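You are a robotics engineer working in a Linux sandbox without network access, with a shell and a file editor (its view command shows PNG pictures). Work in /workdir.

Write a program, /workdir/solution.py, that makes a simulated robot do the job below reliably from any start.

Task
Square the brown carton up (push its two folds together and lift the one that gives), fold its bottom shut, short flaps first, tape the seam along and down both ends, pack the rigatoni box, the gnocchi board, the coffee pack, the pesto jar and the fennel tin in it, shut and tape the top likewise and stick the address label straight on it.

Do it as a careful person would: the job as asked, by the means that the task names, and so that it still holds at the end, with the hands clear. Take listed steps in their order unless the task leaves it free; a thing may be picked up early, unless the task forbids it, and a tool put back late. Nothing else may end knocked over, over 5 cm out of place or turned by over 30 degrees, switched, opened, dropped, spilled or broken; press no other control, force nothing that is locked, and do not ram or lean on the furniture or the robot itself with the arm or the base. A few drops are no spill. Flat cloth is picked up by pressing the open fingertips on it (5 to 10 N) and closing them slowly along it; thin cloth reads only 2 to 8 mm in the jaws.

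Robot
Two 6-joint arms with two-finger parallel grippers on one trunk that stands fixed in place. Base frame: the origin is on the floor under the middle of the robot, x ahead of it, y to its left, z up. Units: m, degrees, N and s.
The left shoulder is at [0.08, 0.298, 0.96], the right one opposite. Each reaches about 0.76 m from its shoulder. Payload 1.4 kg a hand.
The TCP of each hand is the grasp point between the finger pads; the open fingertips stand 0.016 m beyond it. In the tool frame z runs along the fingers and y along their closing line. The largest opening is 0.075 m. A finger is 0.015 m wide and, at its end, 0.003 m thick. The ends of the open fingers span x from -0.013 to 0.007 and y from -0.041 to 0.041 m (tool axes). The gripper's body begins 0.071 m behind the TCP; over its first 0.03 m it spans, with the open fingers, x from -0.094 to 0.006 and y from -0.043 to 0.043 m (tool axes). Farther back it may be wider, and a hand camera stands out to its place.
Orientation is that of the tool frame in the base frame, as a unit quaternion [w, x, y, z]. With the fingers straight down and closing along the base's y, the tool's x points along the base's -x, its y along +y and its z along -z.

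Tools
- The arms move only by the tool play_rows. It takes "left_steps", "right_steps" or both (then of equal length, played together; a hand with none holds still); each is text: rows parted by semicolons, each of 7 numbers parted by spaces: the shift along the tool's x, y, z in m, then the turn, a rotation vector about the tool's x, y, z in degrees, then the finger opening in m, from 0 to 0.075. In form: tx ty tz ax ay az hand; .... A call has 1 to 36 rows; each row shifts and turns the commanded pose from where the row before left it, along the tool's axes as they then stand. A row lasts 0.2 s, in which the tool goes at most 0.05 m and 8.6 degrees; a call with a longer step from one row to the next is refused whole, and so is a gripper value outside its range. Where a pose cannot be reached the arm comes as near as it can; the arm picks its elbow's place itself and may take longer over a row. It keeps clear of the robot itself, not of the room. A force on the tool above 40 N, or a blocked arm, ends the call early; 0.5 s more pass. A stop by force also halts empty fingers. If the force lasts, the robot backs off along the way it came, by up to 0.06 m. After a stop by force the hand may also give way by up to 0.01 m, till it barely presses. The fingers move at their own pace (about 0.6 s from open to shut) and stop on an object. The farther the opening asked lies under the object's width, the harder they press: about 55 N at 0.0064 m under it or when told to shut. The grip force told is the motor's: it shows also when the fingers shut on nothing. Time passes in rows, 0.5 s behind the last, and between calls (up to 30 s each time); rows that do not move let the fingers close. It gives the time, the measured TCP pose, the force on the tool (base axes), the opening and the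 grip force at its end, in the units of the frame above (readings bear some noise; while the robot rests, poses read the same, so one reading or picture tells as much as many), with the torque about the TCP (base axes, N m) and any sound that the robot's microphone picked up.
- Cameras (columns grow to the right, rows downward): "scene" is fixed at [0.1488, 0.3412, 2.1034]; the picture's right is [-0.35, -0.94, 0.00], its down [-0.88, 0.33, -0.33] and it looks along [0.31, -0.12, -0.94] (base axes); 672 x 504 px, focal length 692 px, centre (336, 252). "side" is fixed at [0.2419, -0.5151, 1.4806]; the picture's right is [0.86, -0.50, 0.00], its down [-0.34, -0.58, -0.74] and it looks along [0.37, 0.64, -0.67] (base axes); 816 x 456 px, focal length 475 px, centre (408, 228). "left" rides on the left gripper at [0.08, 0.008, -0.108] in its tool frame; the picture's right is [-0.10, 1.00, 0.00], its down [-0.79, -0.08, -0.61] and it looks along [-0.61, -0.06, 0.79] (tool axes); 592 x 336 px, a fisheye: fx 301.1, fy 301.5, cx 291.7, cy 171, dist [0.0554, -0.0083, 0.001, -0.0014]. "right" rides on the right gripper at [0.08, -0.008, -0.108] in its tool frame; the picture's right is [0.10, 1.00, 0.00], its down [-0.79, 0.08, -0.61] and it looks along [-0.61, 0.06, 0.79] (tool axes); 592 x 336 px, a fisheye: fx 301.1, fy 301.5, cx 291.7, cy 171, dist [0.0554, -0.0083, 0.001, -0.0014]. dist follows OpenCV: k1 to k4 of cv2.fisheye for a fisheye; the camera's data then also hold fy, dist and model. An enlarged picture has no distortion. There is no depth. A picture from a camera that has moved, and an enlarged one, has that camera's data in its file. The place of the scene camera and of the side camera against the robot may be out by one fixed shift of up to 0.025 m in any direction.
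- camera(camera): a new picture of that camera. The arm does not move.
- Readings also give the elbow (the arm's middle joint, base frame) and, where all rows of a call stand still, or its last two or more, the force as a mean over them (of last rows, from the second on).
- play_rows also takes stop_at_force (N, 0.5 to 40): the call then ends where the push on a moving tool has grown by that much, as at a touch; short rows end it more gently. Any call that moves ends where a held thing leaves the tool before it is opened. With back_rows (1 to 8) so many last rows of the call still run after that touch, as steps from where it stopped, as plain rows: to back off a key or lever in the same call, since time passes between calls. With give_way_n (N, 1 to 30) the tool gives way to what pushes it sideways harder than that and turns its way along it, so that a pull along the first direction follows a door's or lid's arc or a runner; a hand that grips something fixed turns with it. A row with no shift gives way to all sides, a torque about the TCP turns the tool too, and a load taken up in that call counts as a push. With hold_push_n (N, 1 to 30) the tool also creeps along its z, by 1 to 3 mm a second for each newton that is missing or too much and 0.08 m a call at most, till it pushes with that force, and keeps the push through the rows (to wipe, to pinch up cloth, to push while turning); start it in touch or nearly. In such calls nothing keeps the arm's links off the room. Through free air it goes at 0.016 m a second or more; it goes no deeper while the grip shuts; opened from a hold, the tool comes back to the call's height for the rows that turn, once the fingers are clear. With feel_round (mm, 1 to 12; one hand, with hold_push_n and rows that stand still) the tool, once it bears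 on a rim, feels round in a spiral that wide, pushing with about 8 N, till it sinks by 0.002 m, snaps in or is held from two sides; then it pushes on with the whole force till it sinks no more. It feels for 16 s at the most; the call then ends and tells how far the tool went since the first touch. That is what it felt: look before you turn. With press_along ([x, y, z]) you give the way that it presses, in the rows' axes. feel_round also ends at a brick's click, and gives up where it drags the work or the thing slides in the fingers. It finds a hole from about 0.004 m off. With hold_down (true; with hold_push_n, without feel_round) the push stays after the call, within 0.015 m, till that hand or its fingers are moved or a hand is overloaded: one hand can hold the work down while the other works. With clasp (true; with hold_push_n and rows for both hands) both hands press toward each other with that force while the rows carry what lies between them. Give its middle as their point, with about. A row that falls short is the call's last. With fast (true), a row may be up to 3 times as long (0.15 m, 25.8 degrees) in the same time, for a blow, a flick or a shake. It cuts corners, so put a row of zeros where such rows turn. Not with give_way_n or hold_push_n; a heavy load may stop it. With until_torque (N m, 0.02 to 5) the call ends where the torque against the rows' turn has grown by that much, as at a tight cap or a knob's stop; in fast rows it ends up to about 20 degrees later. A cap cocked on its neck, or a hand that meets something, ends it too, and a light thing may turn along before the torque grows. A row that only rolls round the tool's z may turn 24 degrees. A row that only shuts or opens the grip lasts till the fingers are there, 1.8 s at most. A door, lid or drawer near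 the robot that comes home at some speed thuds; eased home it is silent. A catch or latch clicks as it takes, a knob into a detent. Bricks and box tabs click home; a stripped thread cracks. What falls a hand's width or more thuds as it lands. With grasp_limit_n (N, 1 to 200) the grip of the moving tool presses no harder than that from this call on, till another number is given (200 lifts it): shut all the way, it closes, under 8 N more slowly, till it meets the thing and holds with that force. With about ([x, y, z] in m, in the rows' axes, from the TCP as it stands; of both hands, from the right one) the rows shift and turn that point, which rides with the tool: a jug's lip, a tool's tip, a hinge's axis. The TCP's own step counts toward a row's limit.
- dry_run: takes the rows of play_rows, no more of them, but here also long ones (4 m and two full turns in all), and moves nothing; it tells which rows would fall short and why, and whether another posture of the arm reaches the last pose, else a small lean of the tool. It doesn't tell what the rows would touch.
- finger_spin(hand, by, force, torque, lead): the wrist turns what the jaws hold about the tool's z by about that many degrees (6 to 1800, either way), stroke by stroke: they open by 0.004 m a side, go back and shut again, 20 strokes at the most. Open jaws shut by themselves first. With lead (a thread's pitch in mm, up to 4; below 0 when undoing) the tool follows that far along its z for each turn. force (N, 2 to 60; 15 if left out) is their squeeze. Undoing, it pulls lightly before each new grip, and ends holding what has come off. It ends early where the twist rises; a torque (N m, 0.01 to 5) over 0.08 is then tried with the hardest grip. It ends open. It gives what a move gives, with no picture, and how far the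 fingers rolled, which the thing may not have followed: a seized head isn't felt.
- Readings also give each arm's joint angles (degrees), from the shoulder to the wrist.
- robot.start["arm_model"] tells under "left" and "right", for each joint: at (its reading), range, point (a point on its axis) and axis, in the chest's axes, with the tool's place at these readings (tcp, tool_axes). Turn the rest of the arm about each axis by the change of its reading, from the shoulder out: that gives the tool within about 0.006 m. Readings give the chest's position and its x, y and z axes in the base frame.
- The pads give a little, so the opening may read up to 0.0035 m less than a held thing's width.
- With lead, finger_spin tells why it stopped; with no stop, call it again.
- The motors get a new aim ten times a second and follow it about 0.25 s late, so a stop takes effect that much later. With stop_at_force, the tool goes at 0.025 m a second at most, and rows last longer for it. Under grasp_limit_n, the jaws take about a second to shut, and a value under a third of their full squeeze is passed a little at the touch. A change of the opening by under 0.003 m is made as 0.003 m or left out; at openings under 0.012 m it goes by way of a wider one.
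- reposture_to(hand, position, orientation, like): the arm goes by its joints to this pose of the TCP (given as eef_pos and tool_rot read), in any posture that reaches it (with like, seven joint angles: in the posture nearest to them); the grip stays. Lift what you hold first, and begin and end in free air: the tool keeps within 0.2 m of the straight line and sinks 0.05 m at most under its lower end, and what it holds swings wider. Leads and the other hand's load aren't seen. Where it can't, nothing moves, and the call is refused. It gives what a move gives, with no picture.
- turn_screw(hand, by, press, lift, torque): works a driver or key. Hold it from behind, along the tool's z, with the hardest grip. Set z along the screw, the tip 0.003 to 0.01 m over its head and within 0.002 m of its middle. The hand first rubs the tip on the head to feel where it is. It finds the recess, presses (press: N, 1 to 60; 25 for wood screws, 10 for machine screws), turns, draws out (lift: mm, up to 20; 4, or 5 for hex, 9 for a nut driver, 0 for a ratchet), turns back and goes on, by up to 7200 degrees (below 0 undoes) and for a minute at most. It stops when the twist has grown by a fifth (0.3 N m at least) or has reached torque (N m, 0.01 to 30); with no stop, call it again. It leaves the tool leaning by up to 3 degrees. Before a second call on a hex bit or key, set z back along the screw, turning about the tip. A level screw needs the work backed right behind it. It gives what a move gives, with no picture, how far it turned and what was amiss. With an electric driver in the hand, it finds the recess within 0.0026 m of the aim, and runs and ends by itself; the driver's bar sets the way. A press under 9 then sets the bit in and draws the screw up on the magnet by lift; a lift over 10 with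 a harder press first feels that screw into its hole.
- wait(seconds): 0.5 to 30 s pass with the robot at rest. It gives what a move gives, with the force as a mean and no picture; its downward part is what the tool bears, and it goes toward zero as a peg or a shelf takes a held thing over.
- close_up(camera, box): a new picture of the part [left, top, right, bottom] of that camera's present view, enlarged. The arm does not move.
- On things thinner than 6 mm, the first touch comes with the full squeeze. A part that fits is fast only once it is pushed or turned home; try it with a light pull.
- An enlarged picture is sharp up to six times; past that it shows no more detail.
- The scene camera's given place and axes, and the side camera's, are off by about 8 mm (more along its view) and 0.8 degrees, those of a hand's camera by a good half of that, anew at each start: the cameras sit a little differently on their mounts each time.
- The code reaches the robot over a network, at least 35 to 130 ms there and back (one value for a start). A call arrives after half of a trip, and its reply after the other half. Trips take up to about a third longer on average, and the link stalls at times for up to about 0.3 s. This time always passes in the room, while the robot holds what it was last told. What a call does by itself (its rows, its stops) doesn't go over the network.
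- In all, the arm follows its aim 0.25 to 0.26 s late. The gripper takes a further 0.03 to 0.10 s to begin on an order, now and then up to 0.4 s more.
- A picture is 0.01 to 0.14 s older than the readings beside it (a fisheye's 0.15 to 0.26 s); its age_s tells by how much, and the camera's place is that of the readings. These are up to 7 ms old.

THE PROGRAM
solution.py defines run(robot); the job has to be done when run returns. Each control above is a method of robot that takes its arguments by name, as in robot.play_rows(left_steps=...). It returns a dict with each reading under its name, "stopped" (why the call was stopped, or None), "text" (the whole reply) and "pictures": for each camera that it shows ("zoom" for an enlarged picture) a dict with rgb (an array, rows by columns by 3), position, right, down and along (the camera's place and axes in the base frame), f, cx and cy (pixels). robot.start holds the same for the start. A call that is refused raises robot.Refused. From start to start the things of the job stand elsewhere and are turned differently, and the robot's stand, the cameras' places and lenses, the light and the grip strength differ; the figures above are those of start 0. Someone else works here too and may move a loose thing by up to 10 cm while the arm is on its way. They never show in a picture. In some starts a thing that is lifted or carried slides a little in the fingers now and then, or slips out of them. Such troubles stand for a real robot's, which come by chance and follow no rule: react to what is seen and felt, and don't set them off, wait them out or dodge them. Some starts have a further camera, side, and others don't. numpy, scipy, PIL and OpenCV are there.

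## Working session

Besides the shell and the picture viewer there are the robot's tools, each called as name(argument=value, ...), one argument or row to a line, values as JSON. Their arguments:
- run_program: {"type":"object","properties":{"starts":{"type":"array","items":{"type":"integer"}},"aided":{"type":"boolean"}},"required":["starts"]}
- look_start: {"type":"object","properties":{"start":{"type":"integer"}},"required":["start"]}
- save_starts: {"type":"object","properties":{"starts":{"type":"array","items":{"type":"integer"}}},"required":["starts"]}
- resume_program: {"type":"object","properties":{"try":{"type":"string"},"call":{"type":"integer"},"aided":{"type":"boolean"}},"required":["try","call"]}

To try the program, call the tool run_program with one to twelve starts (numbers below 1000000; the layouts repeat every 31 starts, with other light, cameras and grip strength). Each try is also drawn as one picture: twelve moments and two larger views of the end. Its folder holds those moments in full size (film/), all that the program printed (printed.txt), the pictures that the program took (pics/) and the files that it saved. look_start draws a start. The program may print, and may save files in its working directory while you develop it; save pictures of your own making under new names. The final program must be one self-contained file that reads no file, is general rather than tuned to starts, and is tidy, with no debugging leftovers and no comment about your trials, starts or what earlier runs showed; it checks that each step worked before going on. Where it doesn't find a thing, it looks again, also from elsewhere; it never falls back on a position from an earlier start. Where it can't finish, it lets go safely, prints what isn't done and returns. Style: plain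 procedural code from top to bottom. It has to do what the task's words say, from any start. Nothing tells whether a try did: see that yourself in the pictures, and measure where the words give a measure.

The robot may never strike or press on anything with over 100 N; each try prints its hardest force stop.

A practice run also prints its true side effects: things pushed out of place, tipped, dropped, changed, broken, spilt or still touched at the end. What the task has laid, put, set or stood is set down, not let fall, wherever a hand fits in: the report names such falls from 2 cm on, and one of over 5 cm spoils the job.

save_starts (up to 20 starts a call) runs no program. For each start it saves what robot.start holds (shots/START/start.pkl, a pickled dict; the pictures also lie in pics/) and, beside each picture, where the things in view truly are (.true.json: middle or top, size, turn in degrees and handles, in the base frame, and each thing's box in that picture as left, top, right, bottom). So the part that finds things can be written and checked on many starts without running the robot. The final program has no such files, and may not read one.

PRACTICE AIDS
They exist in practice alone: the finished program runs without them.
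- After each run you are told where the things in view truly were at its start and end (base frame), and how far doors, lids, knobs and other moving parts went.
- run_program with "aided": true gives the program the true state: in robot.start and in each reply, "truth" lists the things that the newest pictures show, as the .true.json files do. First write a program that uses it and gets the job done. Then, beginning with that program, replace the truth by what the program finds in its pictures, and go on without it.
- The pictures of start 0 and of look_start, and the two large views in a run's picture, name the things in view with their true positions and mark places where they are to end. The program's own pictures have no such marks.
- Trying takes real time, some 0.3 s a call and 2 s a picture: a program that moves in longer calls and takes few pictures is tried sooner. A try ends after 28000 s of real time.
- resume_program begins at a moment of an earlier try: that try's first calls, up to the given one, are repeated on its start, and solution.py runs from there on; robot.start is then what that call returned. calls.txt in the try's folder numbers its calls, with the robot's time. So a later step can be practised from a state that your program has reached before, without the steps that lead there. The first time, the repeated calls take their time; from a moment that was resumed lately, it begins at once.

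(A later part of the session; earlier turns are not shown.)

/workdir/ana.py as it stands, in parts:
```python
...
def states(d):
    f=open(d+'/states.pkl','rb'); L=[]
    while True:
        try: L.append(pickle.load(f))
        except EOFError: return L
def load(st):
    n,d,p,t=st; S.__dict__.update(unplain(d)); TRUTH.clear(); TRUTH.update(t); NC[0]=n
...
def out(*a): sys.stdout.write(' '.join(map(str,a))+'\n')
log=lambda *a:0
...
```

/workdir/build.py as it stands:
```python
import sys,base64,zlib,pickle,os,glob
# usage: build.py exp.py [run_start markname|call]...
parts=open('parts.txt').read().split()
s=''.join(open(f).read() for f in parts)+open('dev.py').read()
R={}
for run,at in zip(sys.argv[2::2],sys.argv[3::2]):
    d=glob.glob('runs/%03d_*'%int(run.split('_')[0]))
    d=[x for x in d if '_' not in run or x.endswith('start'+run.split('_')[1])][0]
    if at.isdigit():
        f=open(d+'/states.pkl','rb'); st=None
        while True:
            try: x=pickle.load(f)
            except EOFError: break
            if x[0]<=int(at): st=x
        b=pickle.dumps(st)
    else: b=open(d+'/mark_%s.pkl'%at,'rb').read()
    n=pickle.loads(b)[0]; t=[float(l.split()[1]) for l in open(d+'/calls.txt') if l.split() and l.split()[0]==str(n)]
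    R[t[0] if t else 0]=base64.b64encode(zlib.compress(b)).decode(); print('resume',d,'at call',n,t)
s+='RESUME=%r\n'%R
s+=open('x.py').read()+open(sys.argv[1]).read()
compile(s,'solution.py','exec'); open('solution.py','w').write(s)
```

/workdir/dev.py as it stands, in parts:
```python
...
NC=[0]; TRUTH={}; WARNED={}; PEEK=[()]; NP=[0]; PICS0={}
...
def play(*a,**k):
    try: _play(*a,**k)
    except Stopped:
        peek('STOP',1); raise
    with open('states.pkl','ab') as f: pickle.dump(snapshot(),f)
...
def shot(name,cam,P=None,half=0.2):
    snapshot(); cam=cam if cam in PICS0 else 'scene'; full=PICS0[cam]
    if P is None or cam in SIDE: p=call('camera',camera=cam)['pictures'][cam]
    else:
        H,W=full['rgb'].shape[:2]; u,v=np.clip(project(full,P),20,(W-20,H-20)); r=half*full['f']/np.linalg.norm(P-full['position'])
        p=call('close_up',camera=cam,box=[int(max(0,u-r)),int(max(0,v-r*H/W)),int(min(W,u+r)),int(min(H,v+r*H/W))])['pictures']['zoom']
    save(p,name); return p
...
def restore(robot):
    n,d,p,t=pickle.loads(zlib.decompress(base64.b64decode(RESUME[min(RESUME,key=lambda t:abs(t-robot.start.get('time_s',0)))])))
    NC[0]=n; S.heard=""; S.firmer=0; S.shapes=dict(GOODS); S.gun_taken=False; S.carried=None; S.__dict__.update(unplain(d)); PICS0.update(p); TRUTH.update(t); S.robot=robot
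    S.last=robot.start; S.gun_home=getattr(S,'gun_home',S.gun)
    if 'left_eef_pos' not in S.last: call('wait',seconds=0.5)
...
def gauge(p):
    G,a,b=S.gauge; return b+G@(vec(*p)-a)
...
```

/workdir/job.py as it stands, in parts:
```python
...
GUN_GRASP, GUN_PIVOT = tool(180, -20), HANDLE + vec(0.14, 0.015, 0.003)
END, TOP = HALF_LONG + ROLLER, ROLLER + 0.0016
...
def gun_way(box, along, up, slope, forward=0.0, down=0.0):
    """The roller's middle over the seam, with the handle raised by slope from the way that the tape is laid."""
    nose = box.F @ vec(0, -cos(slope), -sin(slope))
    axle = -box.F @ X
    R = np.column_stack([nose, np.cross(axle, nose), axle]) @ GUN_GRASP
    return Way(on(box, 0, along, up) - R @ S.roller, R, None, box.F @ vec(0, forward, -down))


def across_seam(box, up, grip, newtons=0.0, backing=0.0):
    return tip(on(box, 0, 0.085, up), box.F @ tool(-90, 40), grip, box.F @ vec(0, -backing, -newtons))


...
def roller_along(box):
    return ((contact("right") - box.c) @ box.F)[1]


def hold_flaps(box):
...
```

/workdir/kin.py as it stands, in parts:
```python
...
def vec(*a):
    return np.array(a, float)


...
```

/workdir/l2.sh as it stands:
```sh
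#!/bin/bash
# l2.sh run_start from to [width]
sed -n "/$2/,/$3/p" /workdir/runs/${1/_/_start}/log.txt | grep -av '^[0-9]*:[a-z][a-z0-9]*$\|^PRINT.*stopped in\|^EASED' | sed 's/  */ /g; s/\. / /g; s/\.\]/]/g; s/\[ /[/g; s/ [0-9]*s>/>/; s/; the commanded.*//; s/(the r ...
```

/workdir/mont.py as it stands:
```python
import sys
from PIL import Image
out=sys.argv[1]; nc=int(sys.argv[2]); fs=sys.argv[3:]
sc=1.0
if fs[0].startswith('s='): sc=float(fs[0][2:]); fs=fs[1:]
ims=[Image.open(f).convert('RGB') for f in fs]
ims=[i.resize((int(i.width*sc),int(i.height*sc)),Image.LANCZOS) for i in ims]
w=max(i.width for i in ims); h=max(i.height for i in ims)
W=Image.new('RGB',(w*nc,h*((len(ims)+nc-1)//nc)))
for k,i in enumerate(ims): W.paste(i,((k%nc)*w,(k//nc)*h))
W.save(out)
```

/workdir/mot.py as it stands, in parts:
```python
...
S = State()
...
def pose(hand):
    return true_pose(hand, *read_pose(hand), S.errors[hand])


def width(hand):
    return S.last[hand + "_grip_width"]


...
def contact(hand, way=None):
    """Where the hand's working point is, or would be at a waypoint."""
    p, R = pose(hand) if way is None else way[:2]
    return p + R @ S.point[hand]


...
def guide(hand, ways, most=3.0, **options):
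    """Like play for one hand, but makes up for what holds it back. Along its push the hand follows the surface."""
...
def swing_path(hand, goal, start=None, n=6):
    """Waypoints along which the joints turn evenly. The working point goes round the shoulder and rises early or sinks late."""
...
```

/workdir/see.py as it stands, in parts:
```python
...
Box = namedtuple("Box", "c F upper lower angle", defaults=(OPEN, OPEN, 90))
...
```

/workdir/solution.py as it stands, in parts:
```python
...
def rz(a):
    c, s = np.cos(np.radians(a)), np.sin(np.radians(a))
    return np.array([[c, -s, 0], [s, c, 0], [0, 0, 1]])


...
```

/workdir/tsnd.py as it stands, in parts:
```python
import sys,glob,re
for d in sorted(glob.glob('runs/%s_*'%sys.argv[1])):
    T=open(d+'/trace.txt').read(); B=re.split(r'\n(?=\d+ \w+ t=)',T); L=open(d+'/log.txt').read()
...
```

View /workdir/v/m.png

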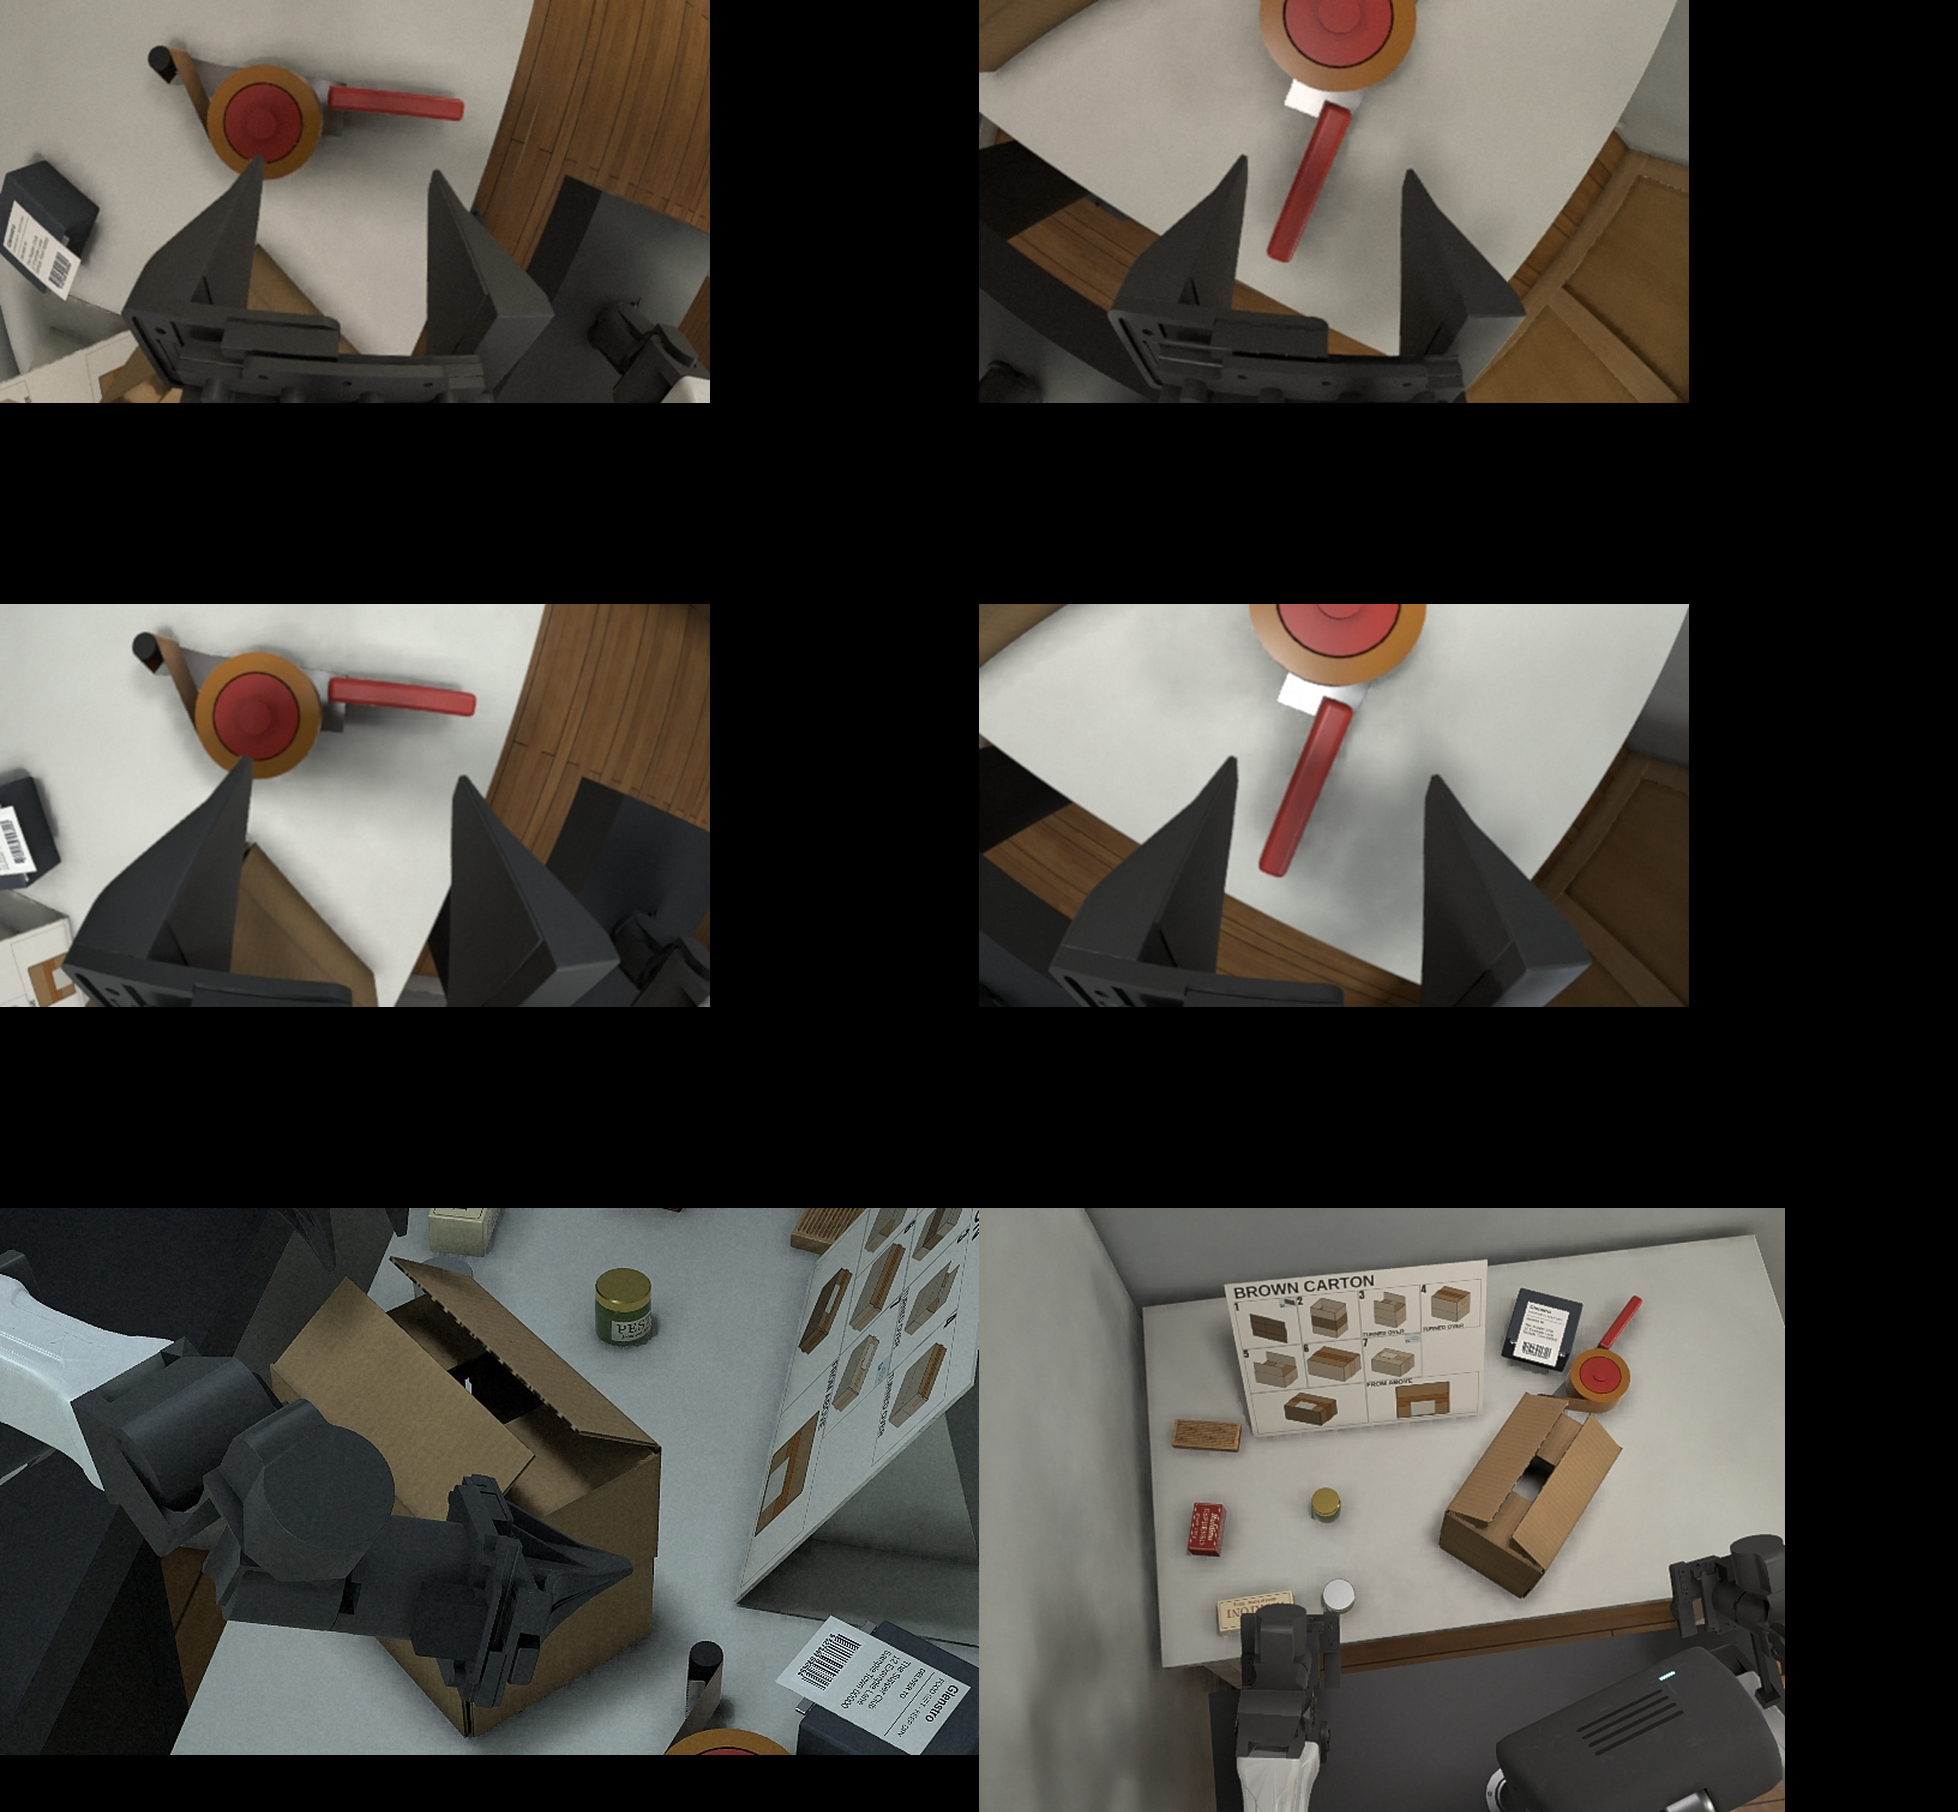

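```bash
cd /workdir && cat > g2.py <<'E'
def gun_in_hand(tag):
    shot(tag+'_r','right'); shot(tag+'_s','side',contact('right')+0.05*Z,0.25)
    t=TRUTH.get('red tape gun'); p,R=pose('right')
    log(tag,NC[0],'w',width('right'),t and (t['call'],((gauge(t['centre'])-p)@R@GUN_GRASP.T*1000).round(0),t.get('yaw'),t.get('tilt')),{k:v for k,v in (t or {}).items() if k not in('name','box')})
def main(robot):
    restore(robot)
    L=pickle.loads(base64.b64decode(BOX)); box=Box(*L)
    gun_in_hand('a')
    hold_flaps(box)
    play({"right": swing_path("right", gun_way(box, -END - 0.02, TOP + 0.03, 90))}, step=0.03, swing=6)
    gun_in_hand('b')
    low=-0.056; newtons=10
    play({"right": [gun_way(box, -END - 0.02, low, 103)]}, step=0.015)
    play({"right": [gun_way(box, -END, low, 103, push) for push in (0, newtons)],
          "left": [S.cmd["left"], across_seam(box, 0.003, 0.045, 20, newtons - 4)]}, step=0.008, rest=1)
    gun_in_hand('c'); shot('c_z','side',contact('right'),0.1); shot('c_sc','scene',contact('right'),0.15)
    S.into = box.F @ Y
    for up in np.linspace(low + 0.008, -0.014, 3):
        guide("right", [gun_way(box, roller_along(box), up, 103, newtons)], step=0.008)
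    gun_in_hand('d'); shot('d_z','side',contact('right'),0.1); log(S.heard)
E
python3 - <<'E'
exec(open('ana.py').read())
pics,guesses,T,g,n=pickle.load(open('runs/064_start89/loc_146.pkl','rb'))
L=states('runs/064_start89'); st=[s for s in L if s[0]<=156][-1]; load(st)
b=S.around[0]; out(b, guesses[0], S.box)
# the box as located: from the commanded left hand pose
st=[s for s in L if s[0]<=159][-1]; load(st)
F=b[1]; c=contact('left',S.cmd['left'])-F@vec(0,0.085,0.003); out(c)
box=Box(*guesses[0])._replace(c=c,F=F); out(box)
open('x.py','w').write('BOX=%r\n'%base64.b64encode(pickle.dumps(tuple(box))).decode())
E
python3 build.py g2.py 064_89 156; : > x.py
```

```text
(array([ 0.424, -0.116,  0.865]), array([[ 0.633, -0.774,  0.   ],
       [ 0.774,  0.633,  0.   ],
       [ 0.   ,  0.   ,  1.   ]]), array([0.091, 0.127, 0.125])) (array([ 0.42 , -0.12 ,  0.937]), array([[ 0.643, -0.766,  0.   ],
       [ 0.766,  0.643,  0.   ],
       [ 0.   ,  0.   ,  1.   ]]), (52, 52, 88, 88), (0, 0, 0, 0), 90) Box(c=array([ 0.421, -0.04 ,  0.937]), F=array([[ 1.  ,  0.01,  0.  ],
       [-0.01,  1.  ,  0.  ],
       [ 0.  ,  0.  ,  1.  ]]), upper=(52, 52, 88, 88), lower=(0, 0, 0, 0), angle=90)
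[ 0.424 -0.116  0.937]
Box(c=array([ 0.424, -0.116,  0.937]), F=array([[ 0.633, -0.774,  0.   ],
       [ 0.774,  0.633,  0.   ],
       [ 0.   ,  0.   ,  1.   ]]), upper=(52, 52, 88, 88), lower=(0, 0, 0, 0), angle=90)
resume runs/064_start89 at call 156 [287.4]
```

resume_program(
  try="064_start89",
  call=156,
  aided=true,
)

```text
start 89: the program ran to its end; ended at 314 s after 21 calls; force stops 0; side effects: pp carton back bottom is still touched; pp carton front bottom is still touched; pp gun is still touched; picture: runs/065_start89/film.png
truly, at the start (base frame, m): rigatoni box middle [0.296, 0.36, 0.761], turned 91.0 degrees; brown carton inside top [0.397, 0.027, 0.828], turned -84.0 degrees; gnocchi board middle [0.637, 0.423, 0.748], turned 78.0 degrees; coffee pack middle [0.454, 0.433, 0.76], turned 168.0 degrees; pesto jar middle [0.468, 0.221, 0.766], turned 53.0 degrees; fennel tin middle [0.305, 0.22, 0.76], turned -64.0 degrees; address label middle [0.724, -0.201, 0.815], turned -115.0 degrees; brown carton front bottom flap middle [0.348, 0.022, 0.742], turned to 0.0 degrees (shut 90.0, open 0.0); brown carton left bottom flap middle [0.348, 0.057, 0.749], turned to 0.0 degrees (shut 90.0, open 0.0); brown carton back bottom flap middle [0.365, -0.147, 0.752], turned to 0.0 degrees (shut 90.0, open 0.0); brown carton right bottom flap middle [0.373, -0.181, 0.745], turned to -0.0 degrees (shut 90.0, open 0.0); brown carton left wall middle [0.442, 0.067, 0.749], turned to 2.0 degrees (shut 90.0, open 0.0); brown carton back wall middle [0.463, -0.137, 0.752], turned to 178.0 degrees (shut 90.0, open 0.0); brown carton right wall middle [0.467, -0.172, 0.745], turned to 2.0 degrees (shut 90.0, open 0.0); brown carton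 front top flap middle [0.544, 0.042, 0.742], turned to 0.0 degrees (shut 90.0, open 0.0); brown carton left top flap middle [0.537, 0.077, 0.749], turned to 0.0 degrees (shut 90.0, open 0.0)
truly, at the end (base frame, m): brown carton middle [0.371, -0.182, 0.881], turned -39.0 degrees; rigatoni box middle [0.296, 0.36, 0.761], turned 91.0 degrees; brown carton inside top [0.426, -0.114, 0.931], turned -39.0 degrees; gnocchi board middle [0.637, 0.423, 0.748], turned 78.0 degrees; coffee pack middle [0.454, 0.433, 0.76], turned 168.0 degrees; pesto jar middle [0.468, 0.223, 0.766], turned 53.0 degrees; fennel tin middle [0.305, 0.22, 0.76], turned -64.0 degrees; address label middle [0.724, -0.201, 0.815], turned -115.0 degrees; brown carton left bottom flap middle [0.365, -0.065, 0.933], turned to 90.0 degrees (shut 90.0, open 0.0); brown carton left wall middle [0.332, -0.037, 0.881], turned to 89.8 degrees (shut 90.0, open 0.0); red tape gun middle [0.593, -0.242, 1.046], turned 118.0 degrees; brown carton front bottom flap middle [0.398, -0.148, 0.937], turned to 90.3 degrees (shut 90.0, open 0.0); brown carton back bottom flap middle [0.454, -0.081, 0.937], turned to 90.3 degrees (shut 90.0, open 0.0); brown carton back wall middle [0.481, -0.047, 0.881], turned to 90.2 degrees (shut 90.0, open 0.0); brown carton left top flap middle [0.332, -0.038, 0.787], turned to 1.3 degrees (shut 90.0, open 0.0); brown carton right bottom flap middle [0.487, -0.164, 0.933], turned to 90.0 degrees (shut 90.0, open 0.0)
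truly, parts that move: brown carton front bottom flap turns from 90 (shut) to 0 (open) degrees: 0 at the start, 0 to 90.3 on the way, 90.3 at the end; brown carton left bottom flap turns from 90 (shut) to 0 (open) degrees: 0 at the start, 0 to 118.3 on the way, 90 at the end; brown carton back bottom flap turns from 90 (shut) to 0 (open) degrees: 0 at the start, 0 to 90.3 on the way, 90.3 at the end; brown carton right bottom flap turns from 90 (shut) to 0 (open) degrees: -0 at the start, -0 to 118.2 on the way, 90 at the end; brown carton left wall turns from 90 (shut) to 0 (open) degrees: 2 at the start, 2 to 135 on the way, 89.8 at the end; brown carton back wall turns from 90 (shut) to 0 (open) degrees: 178 at the start, 45 to 178 on the way, 90.2 at the end; brown carton right wall turns from 90 (shut) to 0 (open) degrees: 2 at the start, 2 to 135 on the way, 89.9 at the end; brown carton front top flap turns from 90 (shut) to 0 (open) degrees: 0 at the start, 0 to 2.5 on the way, 1.2 at the end
```

```bash
cd /workdir; cat runs/065_start89/log.txt | cut -c1-400; python3 mont.py v/m.png 3 s=0.8 runs/065_start89/{a_r,b_r,c_r,b_s,c_s,d_s,c_z,d_z,c_sc}.png
```

```text
a 158 w 0.0218 (158, array([50., 20.,  1.]), 27.0, 1) {'centre': [0.443, -0.424, 1.006], 'size': [0.307, 0.125, 0.058], 'yaw': 27.0, 'tilt': 1, 'foot_top_z': [0.976, 1.036], 'handles': [[0.368, -0.482, 1.006]], 'call': 158}
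b 165 w 0.0218 (165, array([56., 16.,  2.]), 95.0, 92) {'centre': [0.586, -0.241, 1.115], 'size': [0.307, 0.125, 0.058], 'yaw': 95.0, 'tilt': 92, 'foot_top_z': [0.959, 1.271], 'handles': [[0.573, -0.233, 1.209]], 'call': 165}
c 169 w 0.0218 (169, array([58., 22.,  2.]), 125.0, 93) {'centre': [0.598, -0.246, 1.001], 'size': [0.307, 0.125, 0.058], 'yaw': 125.0, 'tilt': 93, 'foot_top_z': [0.836, 1.166], 'handles': [[0.597, -0.253, 1.096]], 'call': 169}
d 176 w 0.0221 (176, array([57., 23.,  2.]), 118.0, 94) {'centre': [0.593, -0.242, 1.046], 'size': [0.307, 0.125, 0.058], 'yaw': 118.0, 'tilt': 94, 'foot_top_z': [0.882, 1.21], 'handles': [[0.588, -0.248, 1.141]], 'call': 176}

END 177 313.4
```

View /workdir/v/m.png

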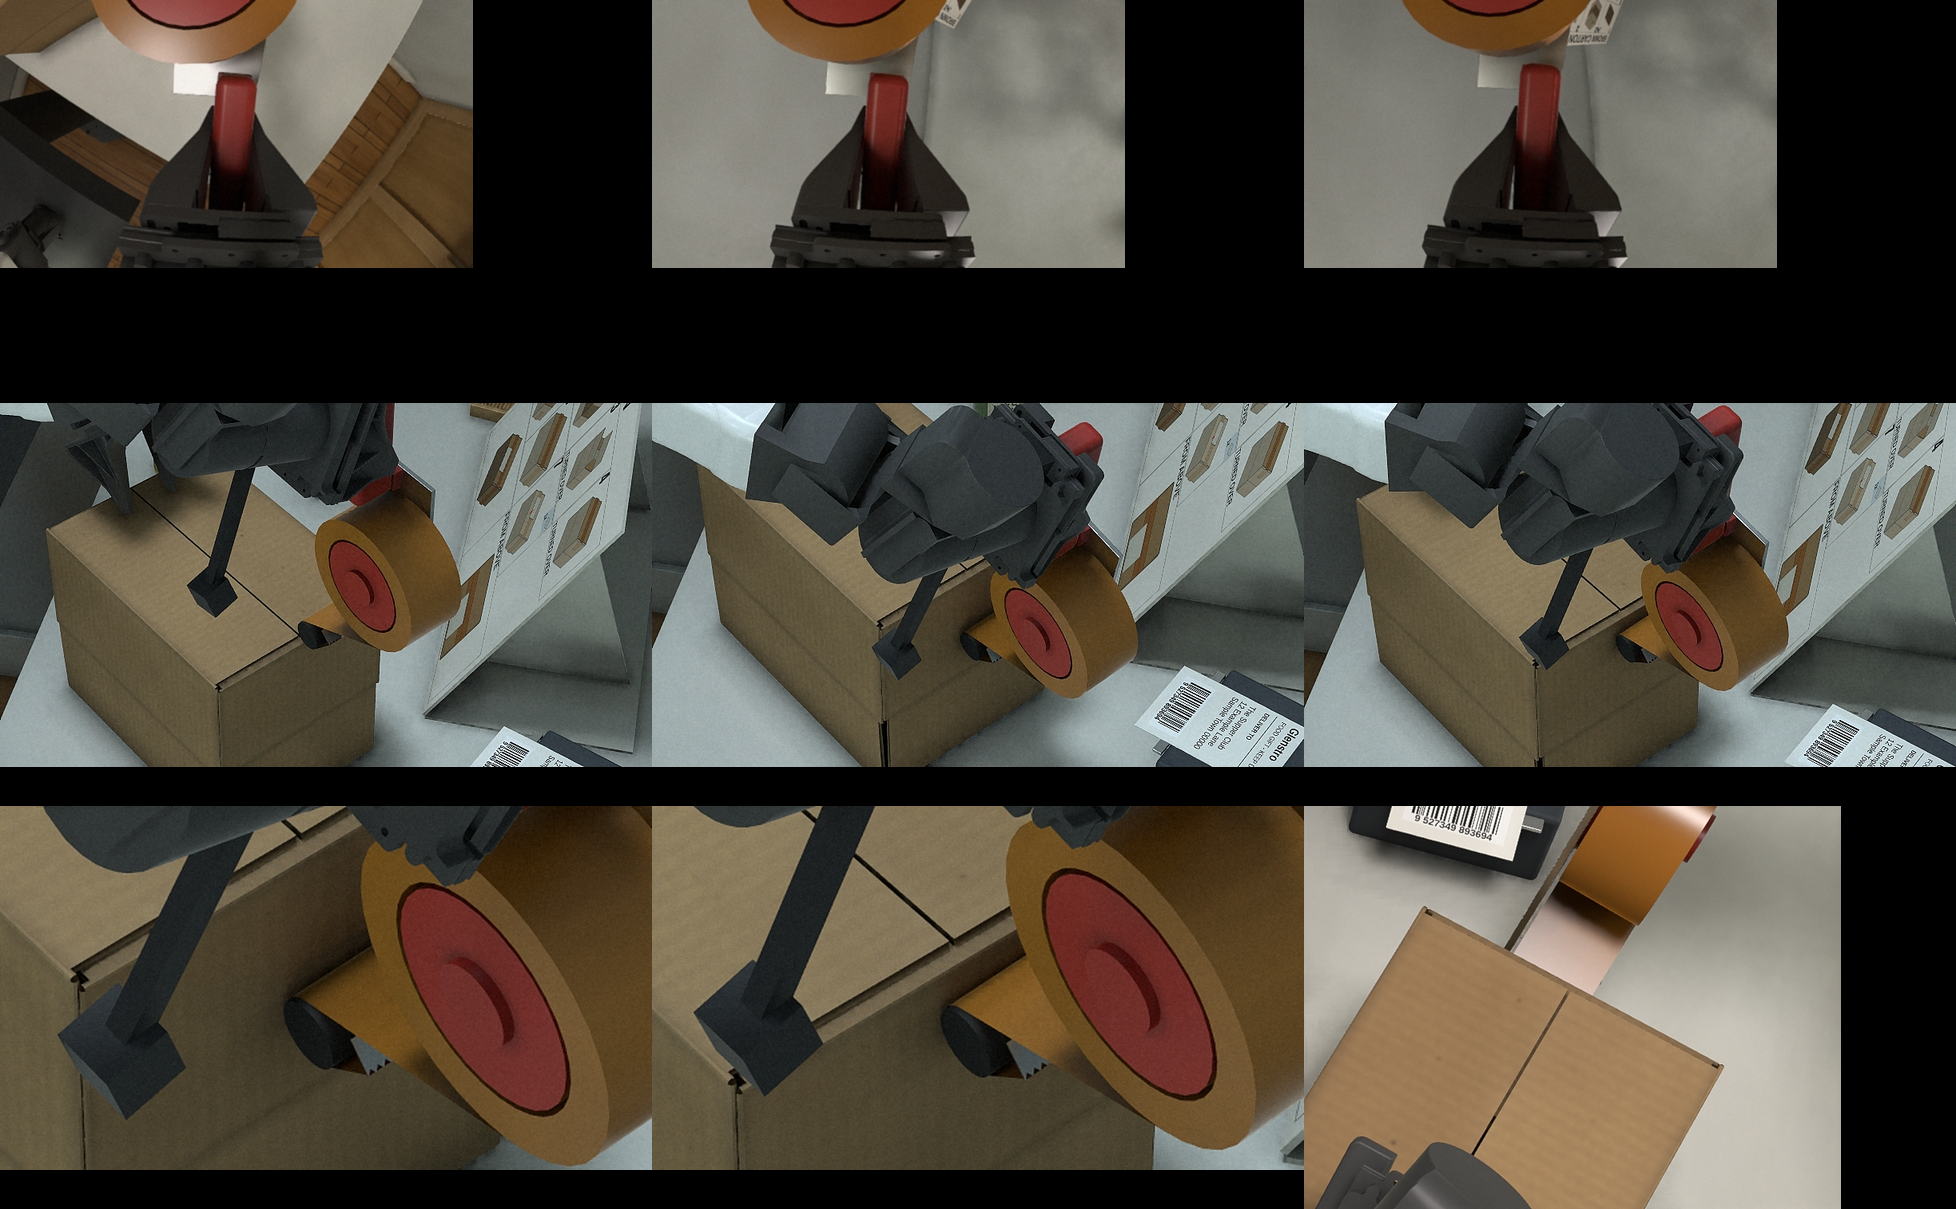

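```bash
cd /workdir && grep -ao "BOX='[^']*'" solution.py > box89.txt && cat > g2.py <<'E'
VARIANTS=[(0,103,0),(6,103,0),(-6,103,0),(0,94,0),(0,112,0),(0,103,-0.012)]
def main(robot):
    restore(robot)
    L=pickle.loads(base64.b64decode(BOX)); box=Box(*L)
    hold_flaps(box)
    play({"right": swing_path("right", gun_way(box, -END - 0.02, TOP + 0.03, 90))}, step=0.03, swing=6)
    low=-0.056; newtons=10
    for k,(yaw,slope,aside) in enumerate(VARIANTS):
        def way(along,up,push=0):
            w=gun_way(box,along,up,slope,push); R=rz(yaw)@w.R
            return w._replace(p=contact('right',w)+aside*box.F@X-R@S.roller,R=R)
        S.heard=''
        play({"right": [way(-END - 0.02, low)]}, step=0.015)
        play({"right": [way(-END, low, push) for push in (0, newtons)],
              "left": [S.cmd["left"], across_seam(box, 0.003, 0.045, 20, newtons - 4)]}, step=0.008, rest=1)
        S.into = box.F @ Y
        for up in np.linspace(low + 0.008, -0.014, 3):
            guide("right", [way(roller_along(box), up, newtons)], step=0.008)
        shot('z%d'%k,'side',contact('right'),0.08); shot('s%d'%k,'scene',contact('right'),0.06); log(k,yaw,slope,aside,'%.0f'%(1000*(roller_along(box)+END)),S.heard)
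        if 'rip' in S.heard: break
        play({"right": [way(-END + off, -0.014) for off in (0, -0.02)], "left": [across_seam(box, 0.003, 0.045, 20)]}, step=0.012)
E
cp box89.txt x.py; python3 build.py g2.py 064_89 156; : > x.py
```

```text
resume runs/064_start89 at call 156 [287.4]
```

resume_program(
  try="064_start89",
  call=156,
)

```text
start 89: the program ran to its end; ended at 363 s after 52 calls; force stops 0; side effects: pp carton back bottom is still touched; pp carton front bottom is still touched; pp gun is still touched; picture: runs/066_start89/film.png
truly, at the start (base frame, m): rigatoni box middle [0.296, 0.36, 0.761], turned 91.0 degrees; brown carton inside top [0.397, 0.027, 0.828], turned -84.0 degrees; gnocchi board middle [0.637, 0.423, 0.748], turned 78.0 degrees; coffee pack middle [0.454, 0.433, 0.76], turned 168.0 degrees; pesto jar middle [0.468, 0.221, 0.766], turned 53.0 degrees; fennel tin middle [0.305, 0.22, 0.76], turned -64.0 degrees; address label middle [0.724, -0.201, 0.815], turned -115.0 degrees; brown carton front bottom flap middle [0.348, 0.022, 0.742], turned to 0.0 degrees (shut 90.0, open 0.0); brown carton left bottom flap middle [0.348, 0.057, 0.749], turned to 0.0 degrees (shut 90.0, open 0.0); brown carton back bottom flap middle [0.365, -0.147, 0.752], turned to 0.0 degrees (shut 90.0, open 0.0); brown carton right bottom flap middle [0.373, -0.181, 0.745], turned to -0.0 degrees (shut 90.0, open 0.0); brown carton left wall middle [0.442, 0.067, 0.749], turned to 2.0 degrees (shut 90.0, open 0.0); brown carton back wall middle [0.463, -0.137, 0.752], turned to 178.0 degrees (shut 90.0, open 0.0); brown carton right wall middle [0.467, -0.172, 0.745], turned to 2.0 degrees (shut 90.0, open 0.0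); brown carton front top flap middle [0.544, 0.042, 0.742], turned to 0.0 degrees (shut 90.0, open 0.0); brown carton left top flap middle [0.537, 0.077, 0.749], turned to 0.0 degrees (shut 90.0, open 0.0)
truly, at the end (base frame, m): brown carton middle [0.37, -0.182, 0.881], turned -39.0 degrees; rigatoni box middle [0.296, 0.36, 0.761], turned 91.0 degrees; gnocchi board middle [0.637, 0.423, 0.748], turned 78.0 degrees; coffee pack middle [0.454, 0.433, 0.76], turned 168.0 degrees; pesto jar middle [0.468, 0.223, 0.766], turned 53.0 degrees; fennel tin middle [0.305, 0.22, 0.76], turned -64.0 degrees; address label middle [0.724, -0.201, 0.815], turned -115.0 degrees; brown carton left bottom flap middle [0.365, -0.065, 0.933], turned to 90.0 degrees (shut 90.0, open 0.0); brown carton left wall middle [0.331, -0.038, 0.881], turned to 89.9 degrees (shut 90.0, open 0.0); red tape gun middle [0.588, -0.251, 1.049], turned 111.0 degrees; brown carton front bottom flap middle [0.398, -0.149, 0.937], turned to 90.3 degrees (shut 90.0, open 0.0); brown carton back bottom flap middle [0.453, -0.081, 0.937], turned to 90.3 degrees (shut 90.0, open 0.0); brown carton back wall middle [0.48, -0.048, 0.881], turned to 90.1 degrees (shut 90.0, open 0.0); brown carton left top flap middle [0.332, -0.038, 0.787], turned to 1.3 degrees (shut 90.0, open 0.0); brown carton right bottom flap middle [0.486, -0.165, 0.933], turned to 90.0 degrees (shut 90.0, open 0.0); brown carton front top flap middle [0.371, -0.181, 0.783], turned to 2.4 degrees (shut 90.0, open 0.0)
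truly, parts that move: brown carton front bottom flap turns from 90 (shut) to 0 (open) degrees: 0 at the start, 0 to 90.3 on the way, 90.3 at the end; brown carton left bottom flap turns from 90 (shut) to 0 (open) degrees: 0 at the start, 0 to 90 on the way, 90 at the end; brown carton back bottom flap turns from 90 (shut) to 0 (open) degrees: 0 at the start, 0 to 90.3 on the way, 90.3 at the end; brown carton right bottom flap turns from 90 (shut) to 0 (open) degrees: -0 at the start, -0 to 90 on the way, 90 at the end; brown carton left wall turns from 90 (shut) to 0 (open) degrees: 2 at the start, 2 to 89.9 on the way, 89.9 at the end; brown carton back wall turns from 90 (shut) to 0 (open) degrees: 178 at the start, 90.1 to 178 on the way, 90.1 at the end; brown carton right wall turns from 90 (shut) to 0 (open) degrees: 2 at the start, 2 to 2 on the way, 2 at the end; brown carton front top flap turns from 90 (shut) to 0 (open) degrees: 0 at the start, 0 to 2.4 on the way, 2.4 at the end
```

```bash
cd /workdir; cat runs/066_start89/log.txt | cut -c1-400; python3 mont.py v/m.png 3 s=0.7 runs/066_start89/z?.png runs/066_start89/s?.png
```

```text
0 0 103 0 14 
1 6 103 0 11 
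2 -6 103 0 13 
3 0 94 0 16 
4 0 112 0 11 
5 0 103 -0.012 14 heard: ripheard: ripheard: rip
END 208 362.4
```

View /workdir/v/m.png

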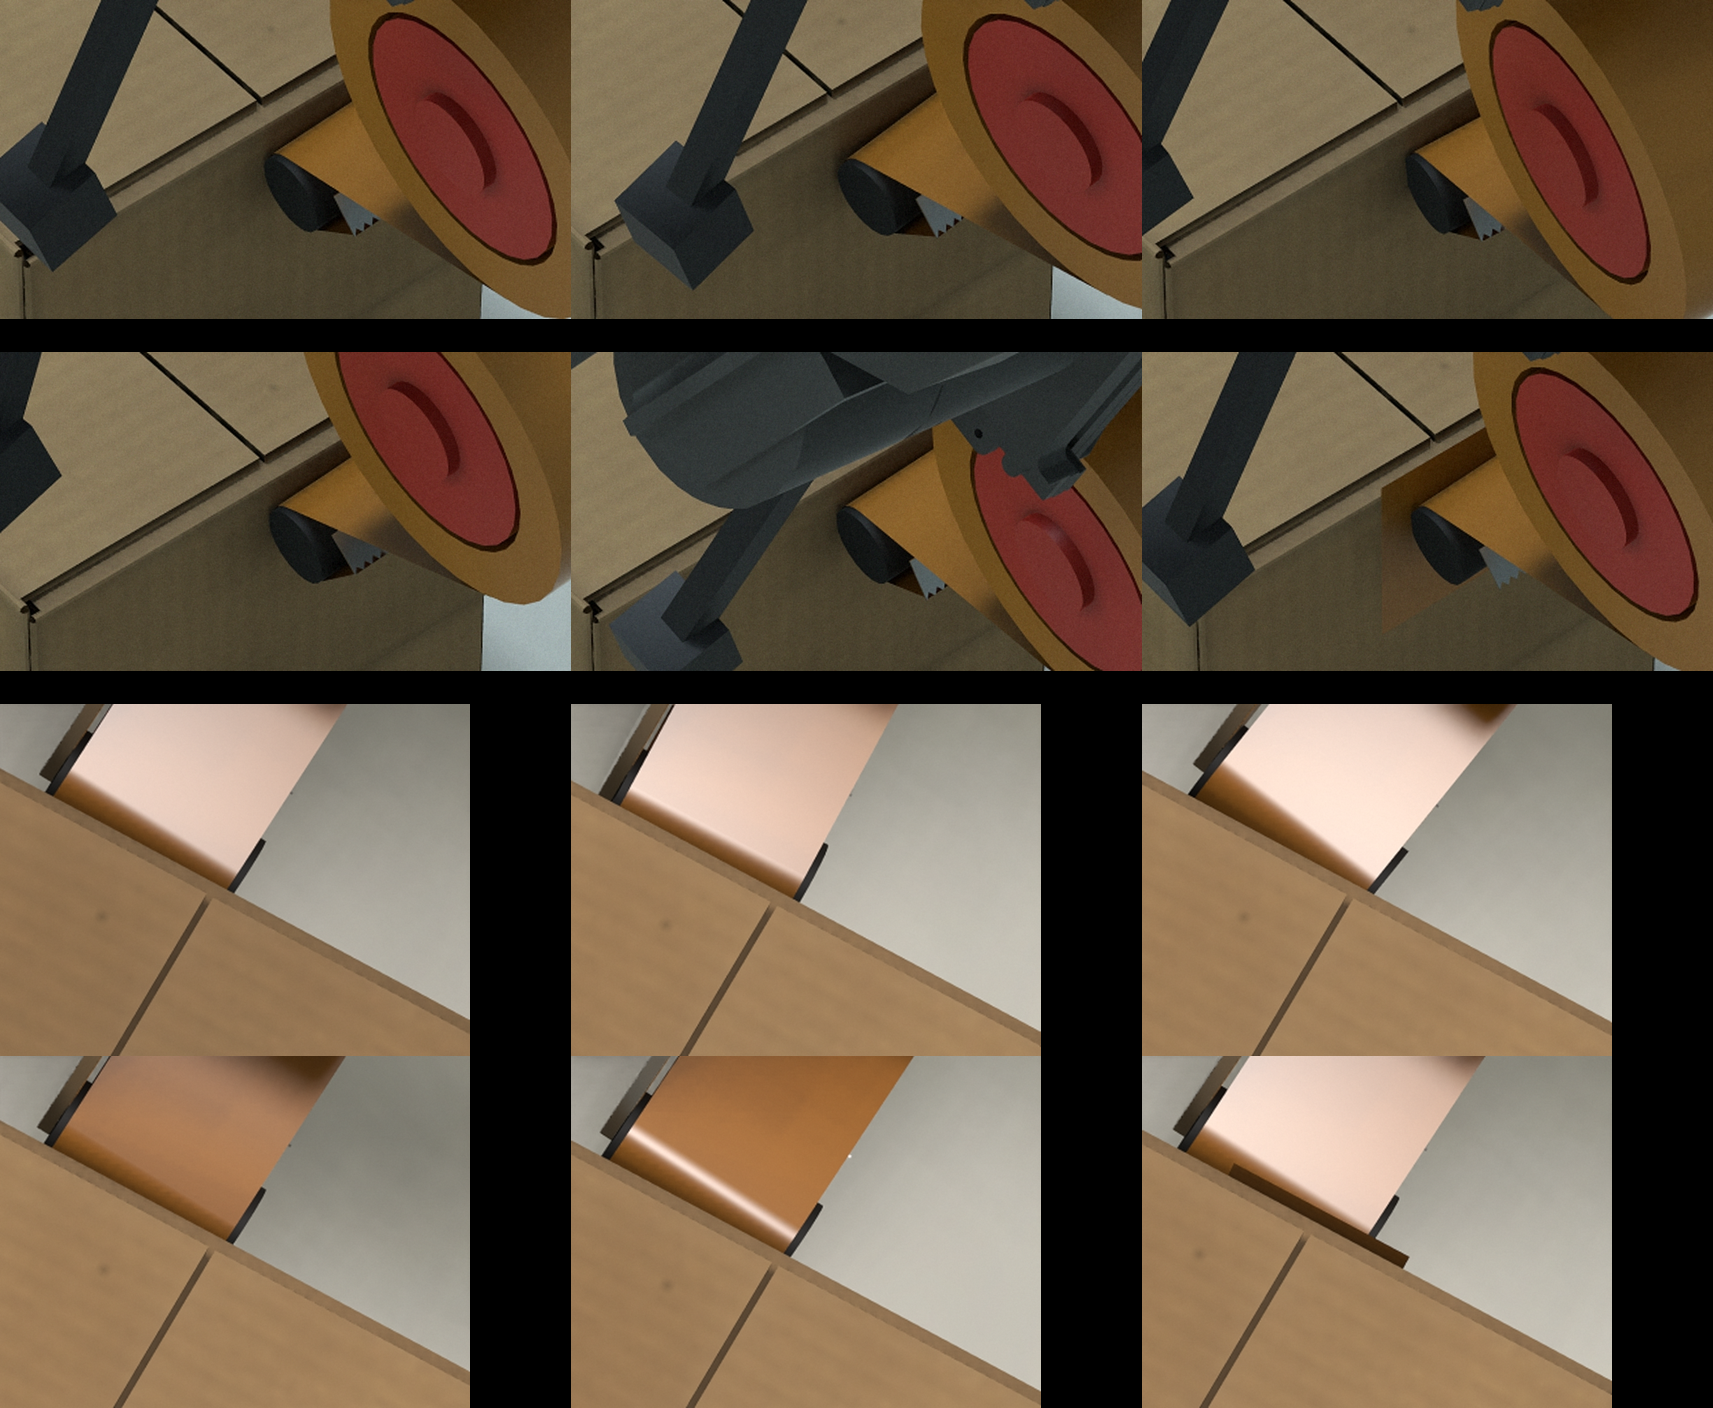

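```bash
cd /workdir && export OMP_NUM_THREADS=1 OPENBLAS_NUM_THREADS=1 && cat > vlat.py <<'E'
exec(open('ana.py').read())
import re
rows=[]
for d in sorted(glob.glob('runs/06[234]_*'))+sorted(glob.glob('runs/%s_*'%sys.argv[1]) if len(sys.argv)>1 else []):
    L=states(d); s=''
    for f in sorted(glob.glob(d+'/p*_half.png')+glob.glob(d+'/p*_down.png')):
        n=int(f.split('/p')[-1][:3]); st=[x for x in L if x[0]>n]
        if not st: continue
        T=st[0][3]; g=T.get('red tape gun'); c=T.get('brown carton inside top')
        if not g or g['call']<n or not c: s+=' -'; continue
        C=T.get('brown carton') or c
        ax=rz(c['yaw']+90)@X; ax*=np.sign(ax@rz(50)@X)
        a=(vec(*g['centre'])-c['centre'])@ax; b=(vec(*g['handles'][0])-c['centre'])@ax
        s+=' %s%.0f/%.0f%s'%(f[-8],1000*(b+2.07*(a-b)),1000*b,'' if c['call']>=n else '?'); rows.append((f[-8]=='h',1000*(b+2.07*(a-b)),1000*b,c['call']>=n))
    out(d[5:].replace('start',''),s)
r=np.array(rows)
for k in (1,0): m=r[(r[:,0]==k)&(r[:,3]>0)]; out(k,len(m),m[:,1:3].mean(0),m[:,1:3].std(0))
E
python3 vlat.py; ./l2.sh 064_76 '<turn0' '<s4' 900;  ./l2.sh 064_76 '<turn1' '<s8' 900
```

```text
062_33  - - - -
062_49  - - - -
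062_50 
062_51  - - - -
062_52  - - - -
062_54  - - - -
062_55 
062_56  - - - -
062_57  - -
062_58  - - - - - -
062_60  - - - -
062_61  - -
063_62  - - - -
063_63  - - - -
063_65 
063_66  - - - -
063_67  - - - -
063_68  - - - - - -
063_69  - - - - - - - - - -
063_70  - - - -
063_71  - - - -
063_72 
063_73  - - - -
063_74  - - - -
064_65  - - - -
064_72  - - - -
064_75  - -
064_76  - - - -
064_77  - - - -
064_79  - - - -
064_81  - - - -
064_84  - - - -
064_86  - -
064_89 
064_90  - - - -
064_92  - - - -
<turn0 150>|gun 1.28 1.54 10|gun 1.33 1.46 5|handle 1.11 [0 1] -1.0 31.0|!! 159 row 6 (right): the held thing left the tool|160:STOP bbf=52 fbf=52 lbf=88 rw=90|gun 1.31 1.31 12|back [11 2] 31.0|gun 1.32 1.31 13|gun 1.17 1.40 8|handle 1.54 [-0 11] 0.0 0.0|gun 1.32 1.49 7|back [-7 24] 12.0|L188 46,-10/50 g1 s0.77 [55 53]|<turn0 188>|gun 1.31 1.40 7|gun 1.17 1.48 6|handle 1.31 [3 2] 1.0 20.0|edge 18|up [-2 20 24]|on [-4 36 23]|sunk -3|end [-1 1 -5]|over [-3 10 -16]|far wall [-8 -8 -16]|!! 233 heard: snap|cut 52 -8|gun 1.31 1.52 12|back [-5 36] 13.0|gun 1.33 1.52 13|gun 1.21 1.49 10|handle 1.32 [-2 4] 0.0 21.0|gun 1.33 1.52 7|back [-8 27] 12.0|L263 46,-10/50 s0.80 ERR [2 -4 0]|L274 46,-8/1 s0.65 ERR [0 -4 0]|marks [20 26 35] [18 18 16 16] [37 36 33 32]|<s4 278>
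<turn1 570>|gun 1.32 1.45 12|gun 1.23 1.49 11|handle 1.28 [-4 4] 0.0 21.0|edge 15|up [-2 20 25]|on [-4 35 23]|sunk 7|end [-3 -1 -4]|over [-2 9 -15]|far wall [-7 -7 -18]|!! 615 heard: snap, rip, snap|cut 52 -8|gun 1.33 1.46 8|back [-16 26] 14.0|L629 46,-8/50 s0.74|L640 46,-4/-14 s0.75|marks [20 22 26] [11 11 9 10] [32 32 30 31]|<s8 644>Traceback (most recent call last):
  File "/workdir/vlat.py", line 17, in <module>
    for k in (1,0): m=r[(r[:,0]==k)&(r[:,3]>0)]; out(k,len(m),m[:,1:3].mean(0),m[:,1:3].std(0))
                         ~^^^^^
IndexError: too many indices for array: array is 1-dimensional, but 2 were indexed
```

```bash
cd /workdir && export OMP_NUM_THREADS=1 OPENBLAS_NUM_THREADS=1 && python3 - <<'E'
exec(open('ana.py').read())
d='runs/064_start77'; L=states(d)
f=sorted(glob.glob(d+'/p*_half.png'))[0]; n=int(f.split('/p')[-1][:3]); T=[x for x in L if x[0]>n][0][3]
out(n,{k:v['call'] for k,v in T.items()})
E
ls runs/064_start77/*.png | tr '\n' ' '; python3 mont.py v/m.png 4 s=0.55 $(for s in 72 65 77 79 84 90 81 92; do ls runs/064_start$s/p*_half.png | head -1; done)
```

```text
178 {'rigatoni box': 180, 'brown carton inside': 180, 'gnocchi board': 180, 'coffee pack': 180, 'pesto jar': 180, 'fennel tin': 180, 'address label': 180, 'brown carton back bottom flap': 180, 'brown carton front bottom flap': 180, 'brown carton left bottom flap': 180, 'brown carton right bottom flap': 180, 'brown carton back wall': 180, 'brown carton left wall': 180, 'brown carton right wall': 180, 'brown carton back top flap': 133, 'brown carton front top flap': 119, 'red tape gun': 180, 'brown carton right top flap': 145, 'brown carton': 180, 'brown carton left top flap': 179, 'leaflet': 14, 'label feeder': 42}
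runs/064_start77/end_l.png runs/064_start77/end_r.png runs/064_start77/end_s.png runs/064_start77/film.png runs/064_start77/p090_hang.png runs/064_start77/p178_half.png runs/064_start77/p193_down.png runs/064_start77/p228_hang.png runs/064_start77/p240_hang.png runs/064_start77/p480_half.png runs/064_start77/p495_down.png runs/064_start77/p538_pinch.png runs/064_start77/p541_taken.png runs/064_start77/p543_label0.png runs/064_start77/p545_label1.png runs/064_start77/p549_label2.png runs/064_start77/p551_label3.png 
```

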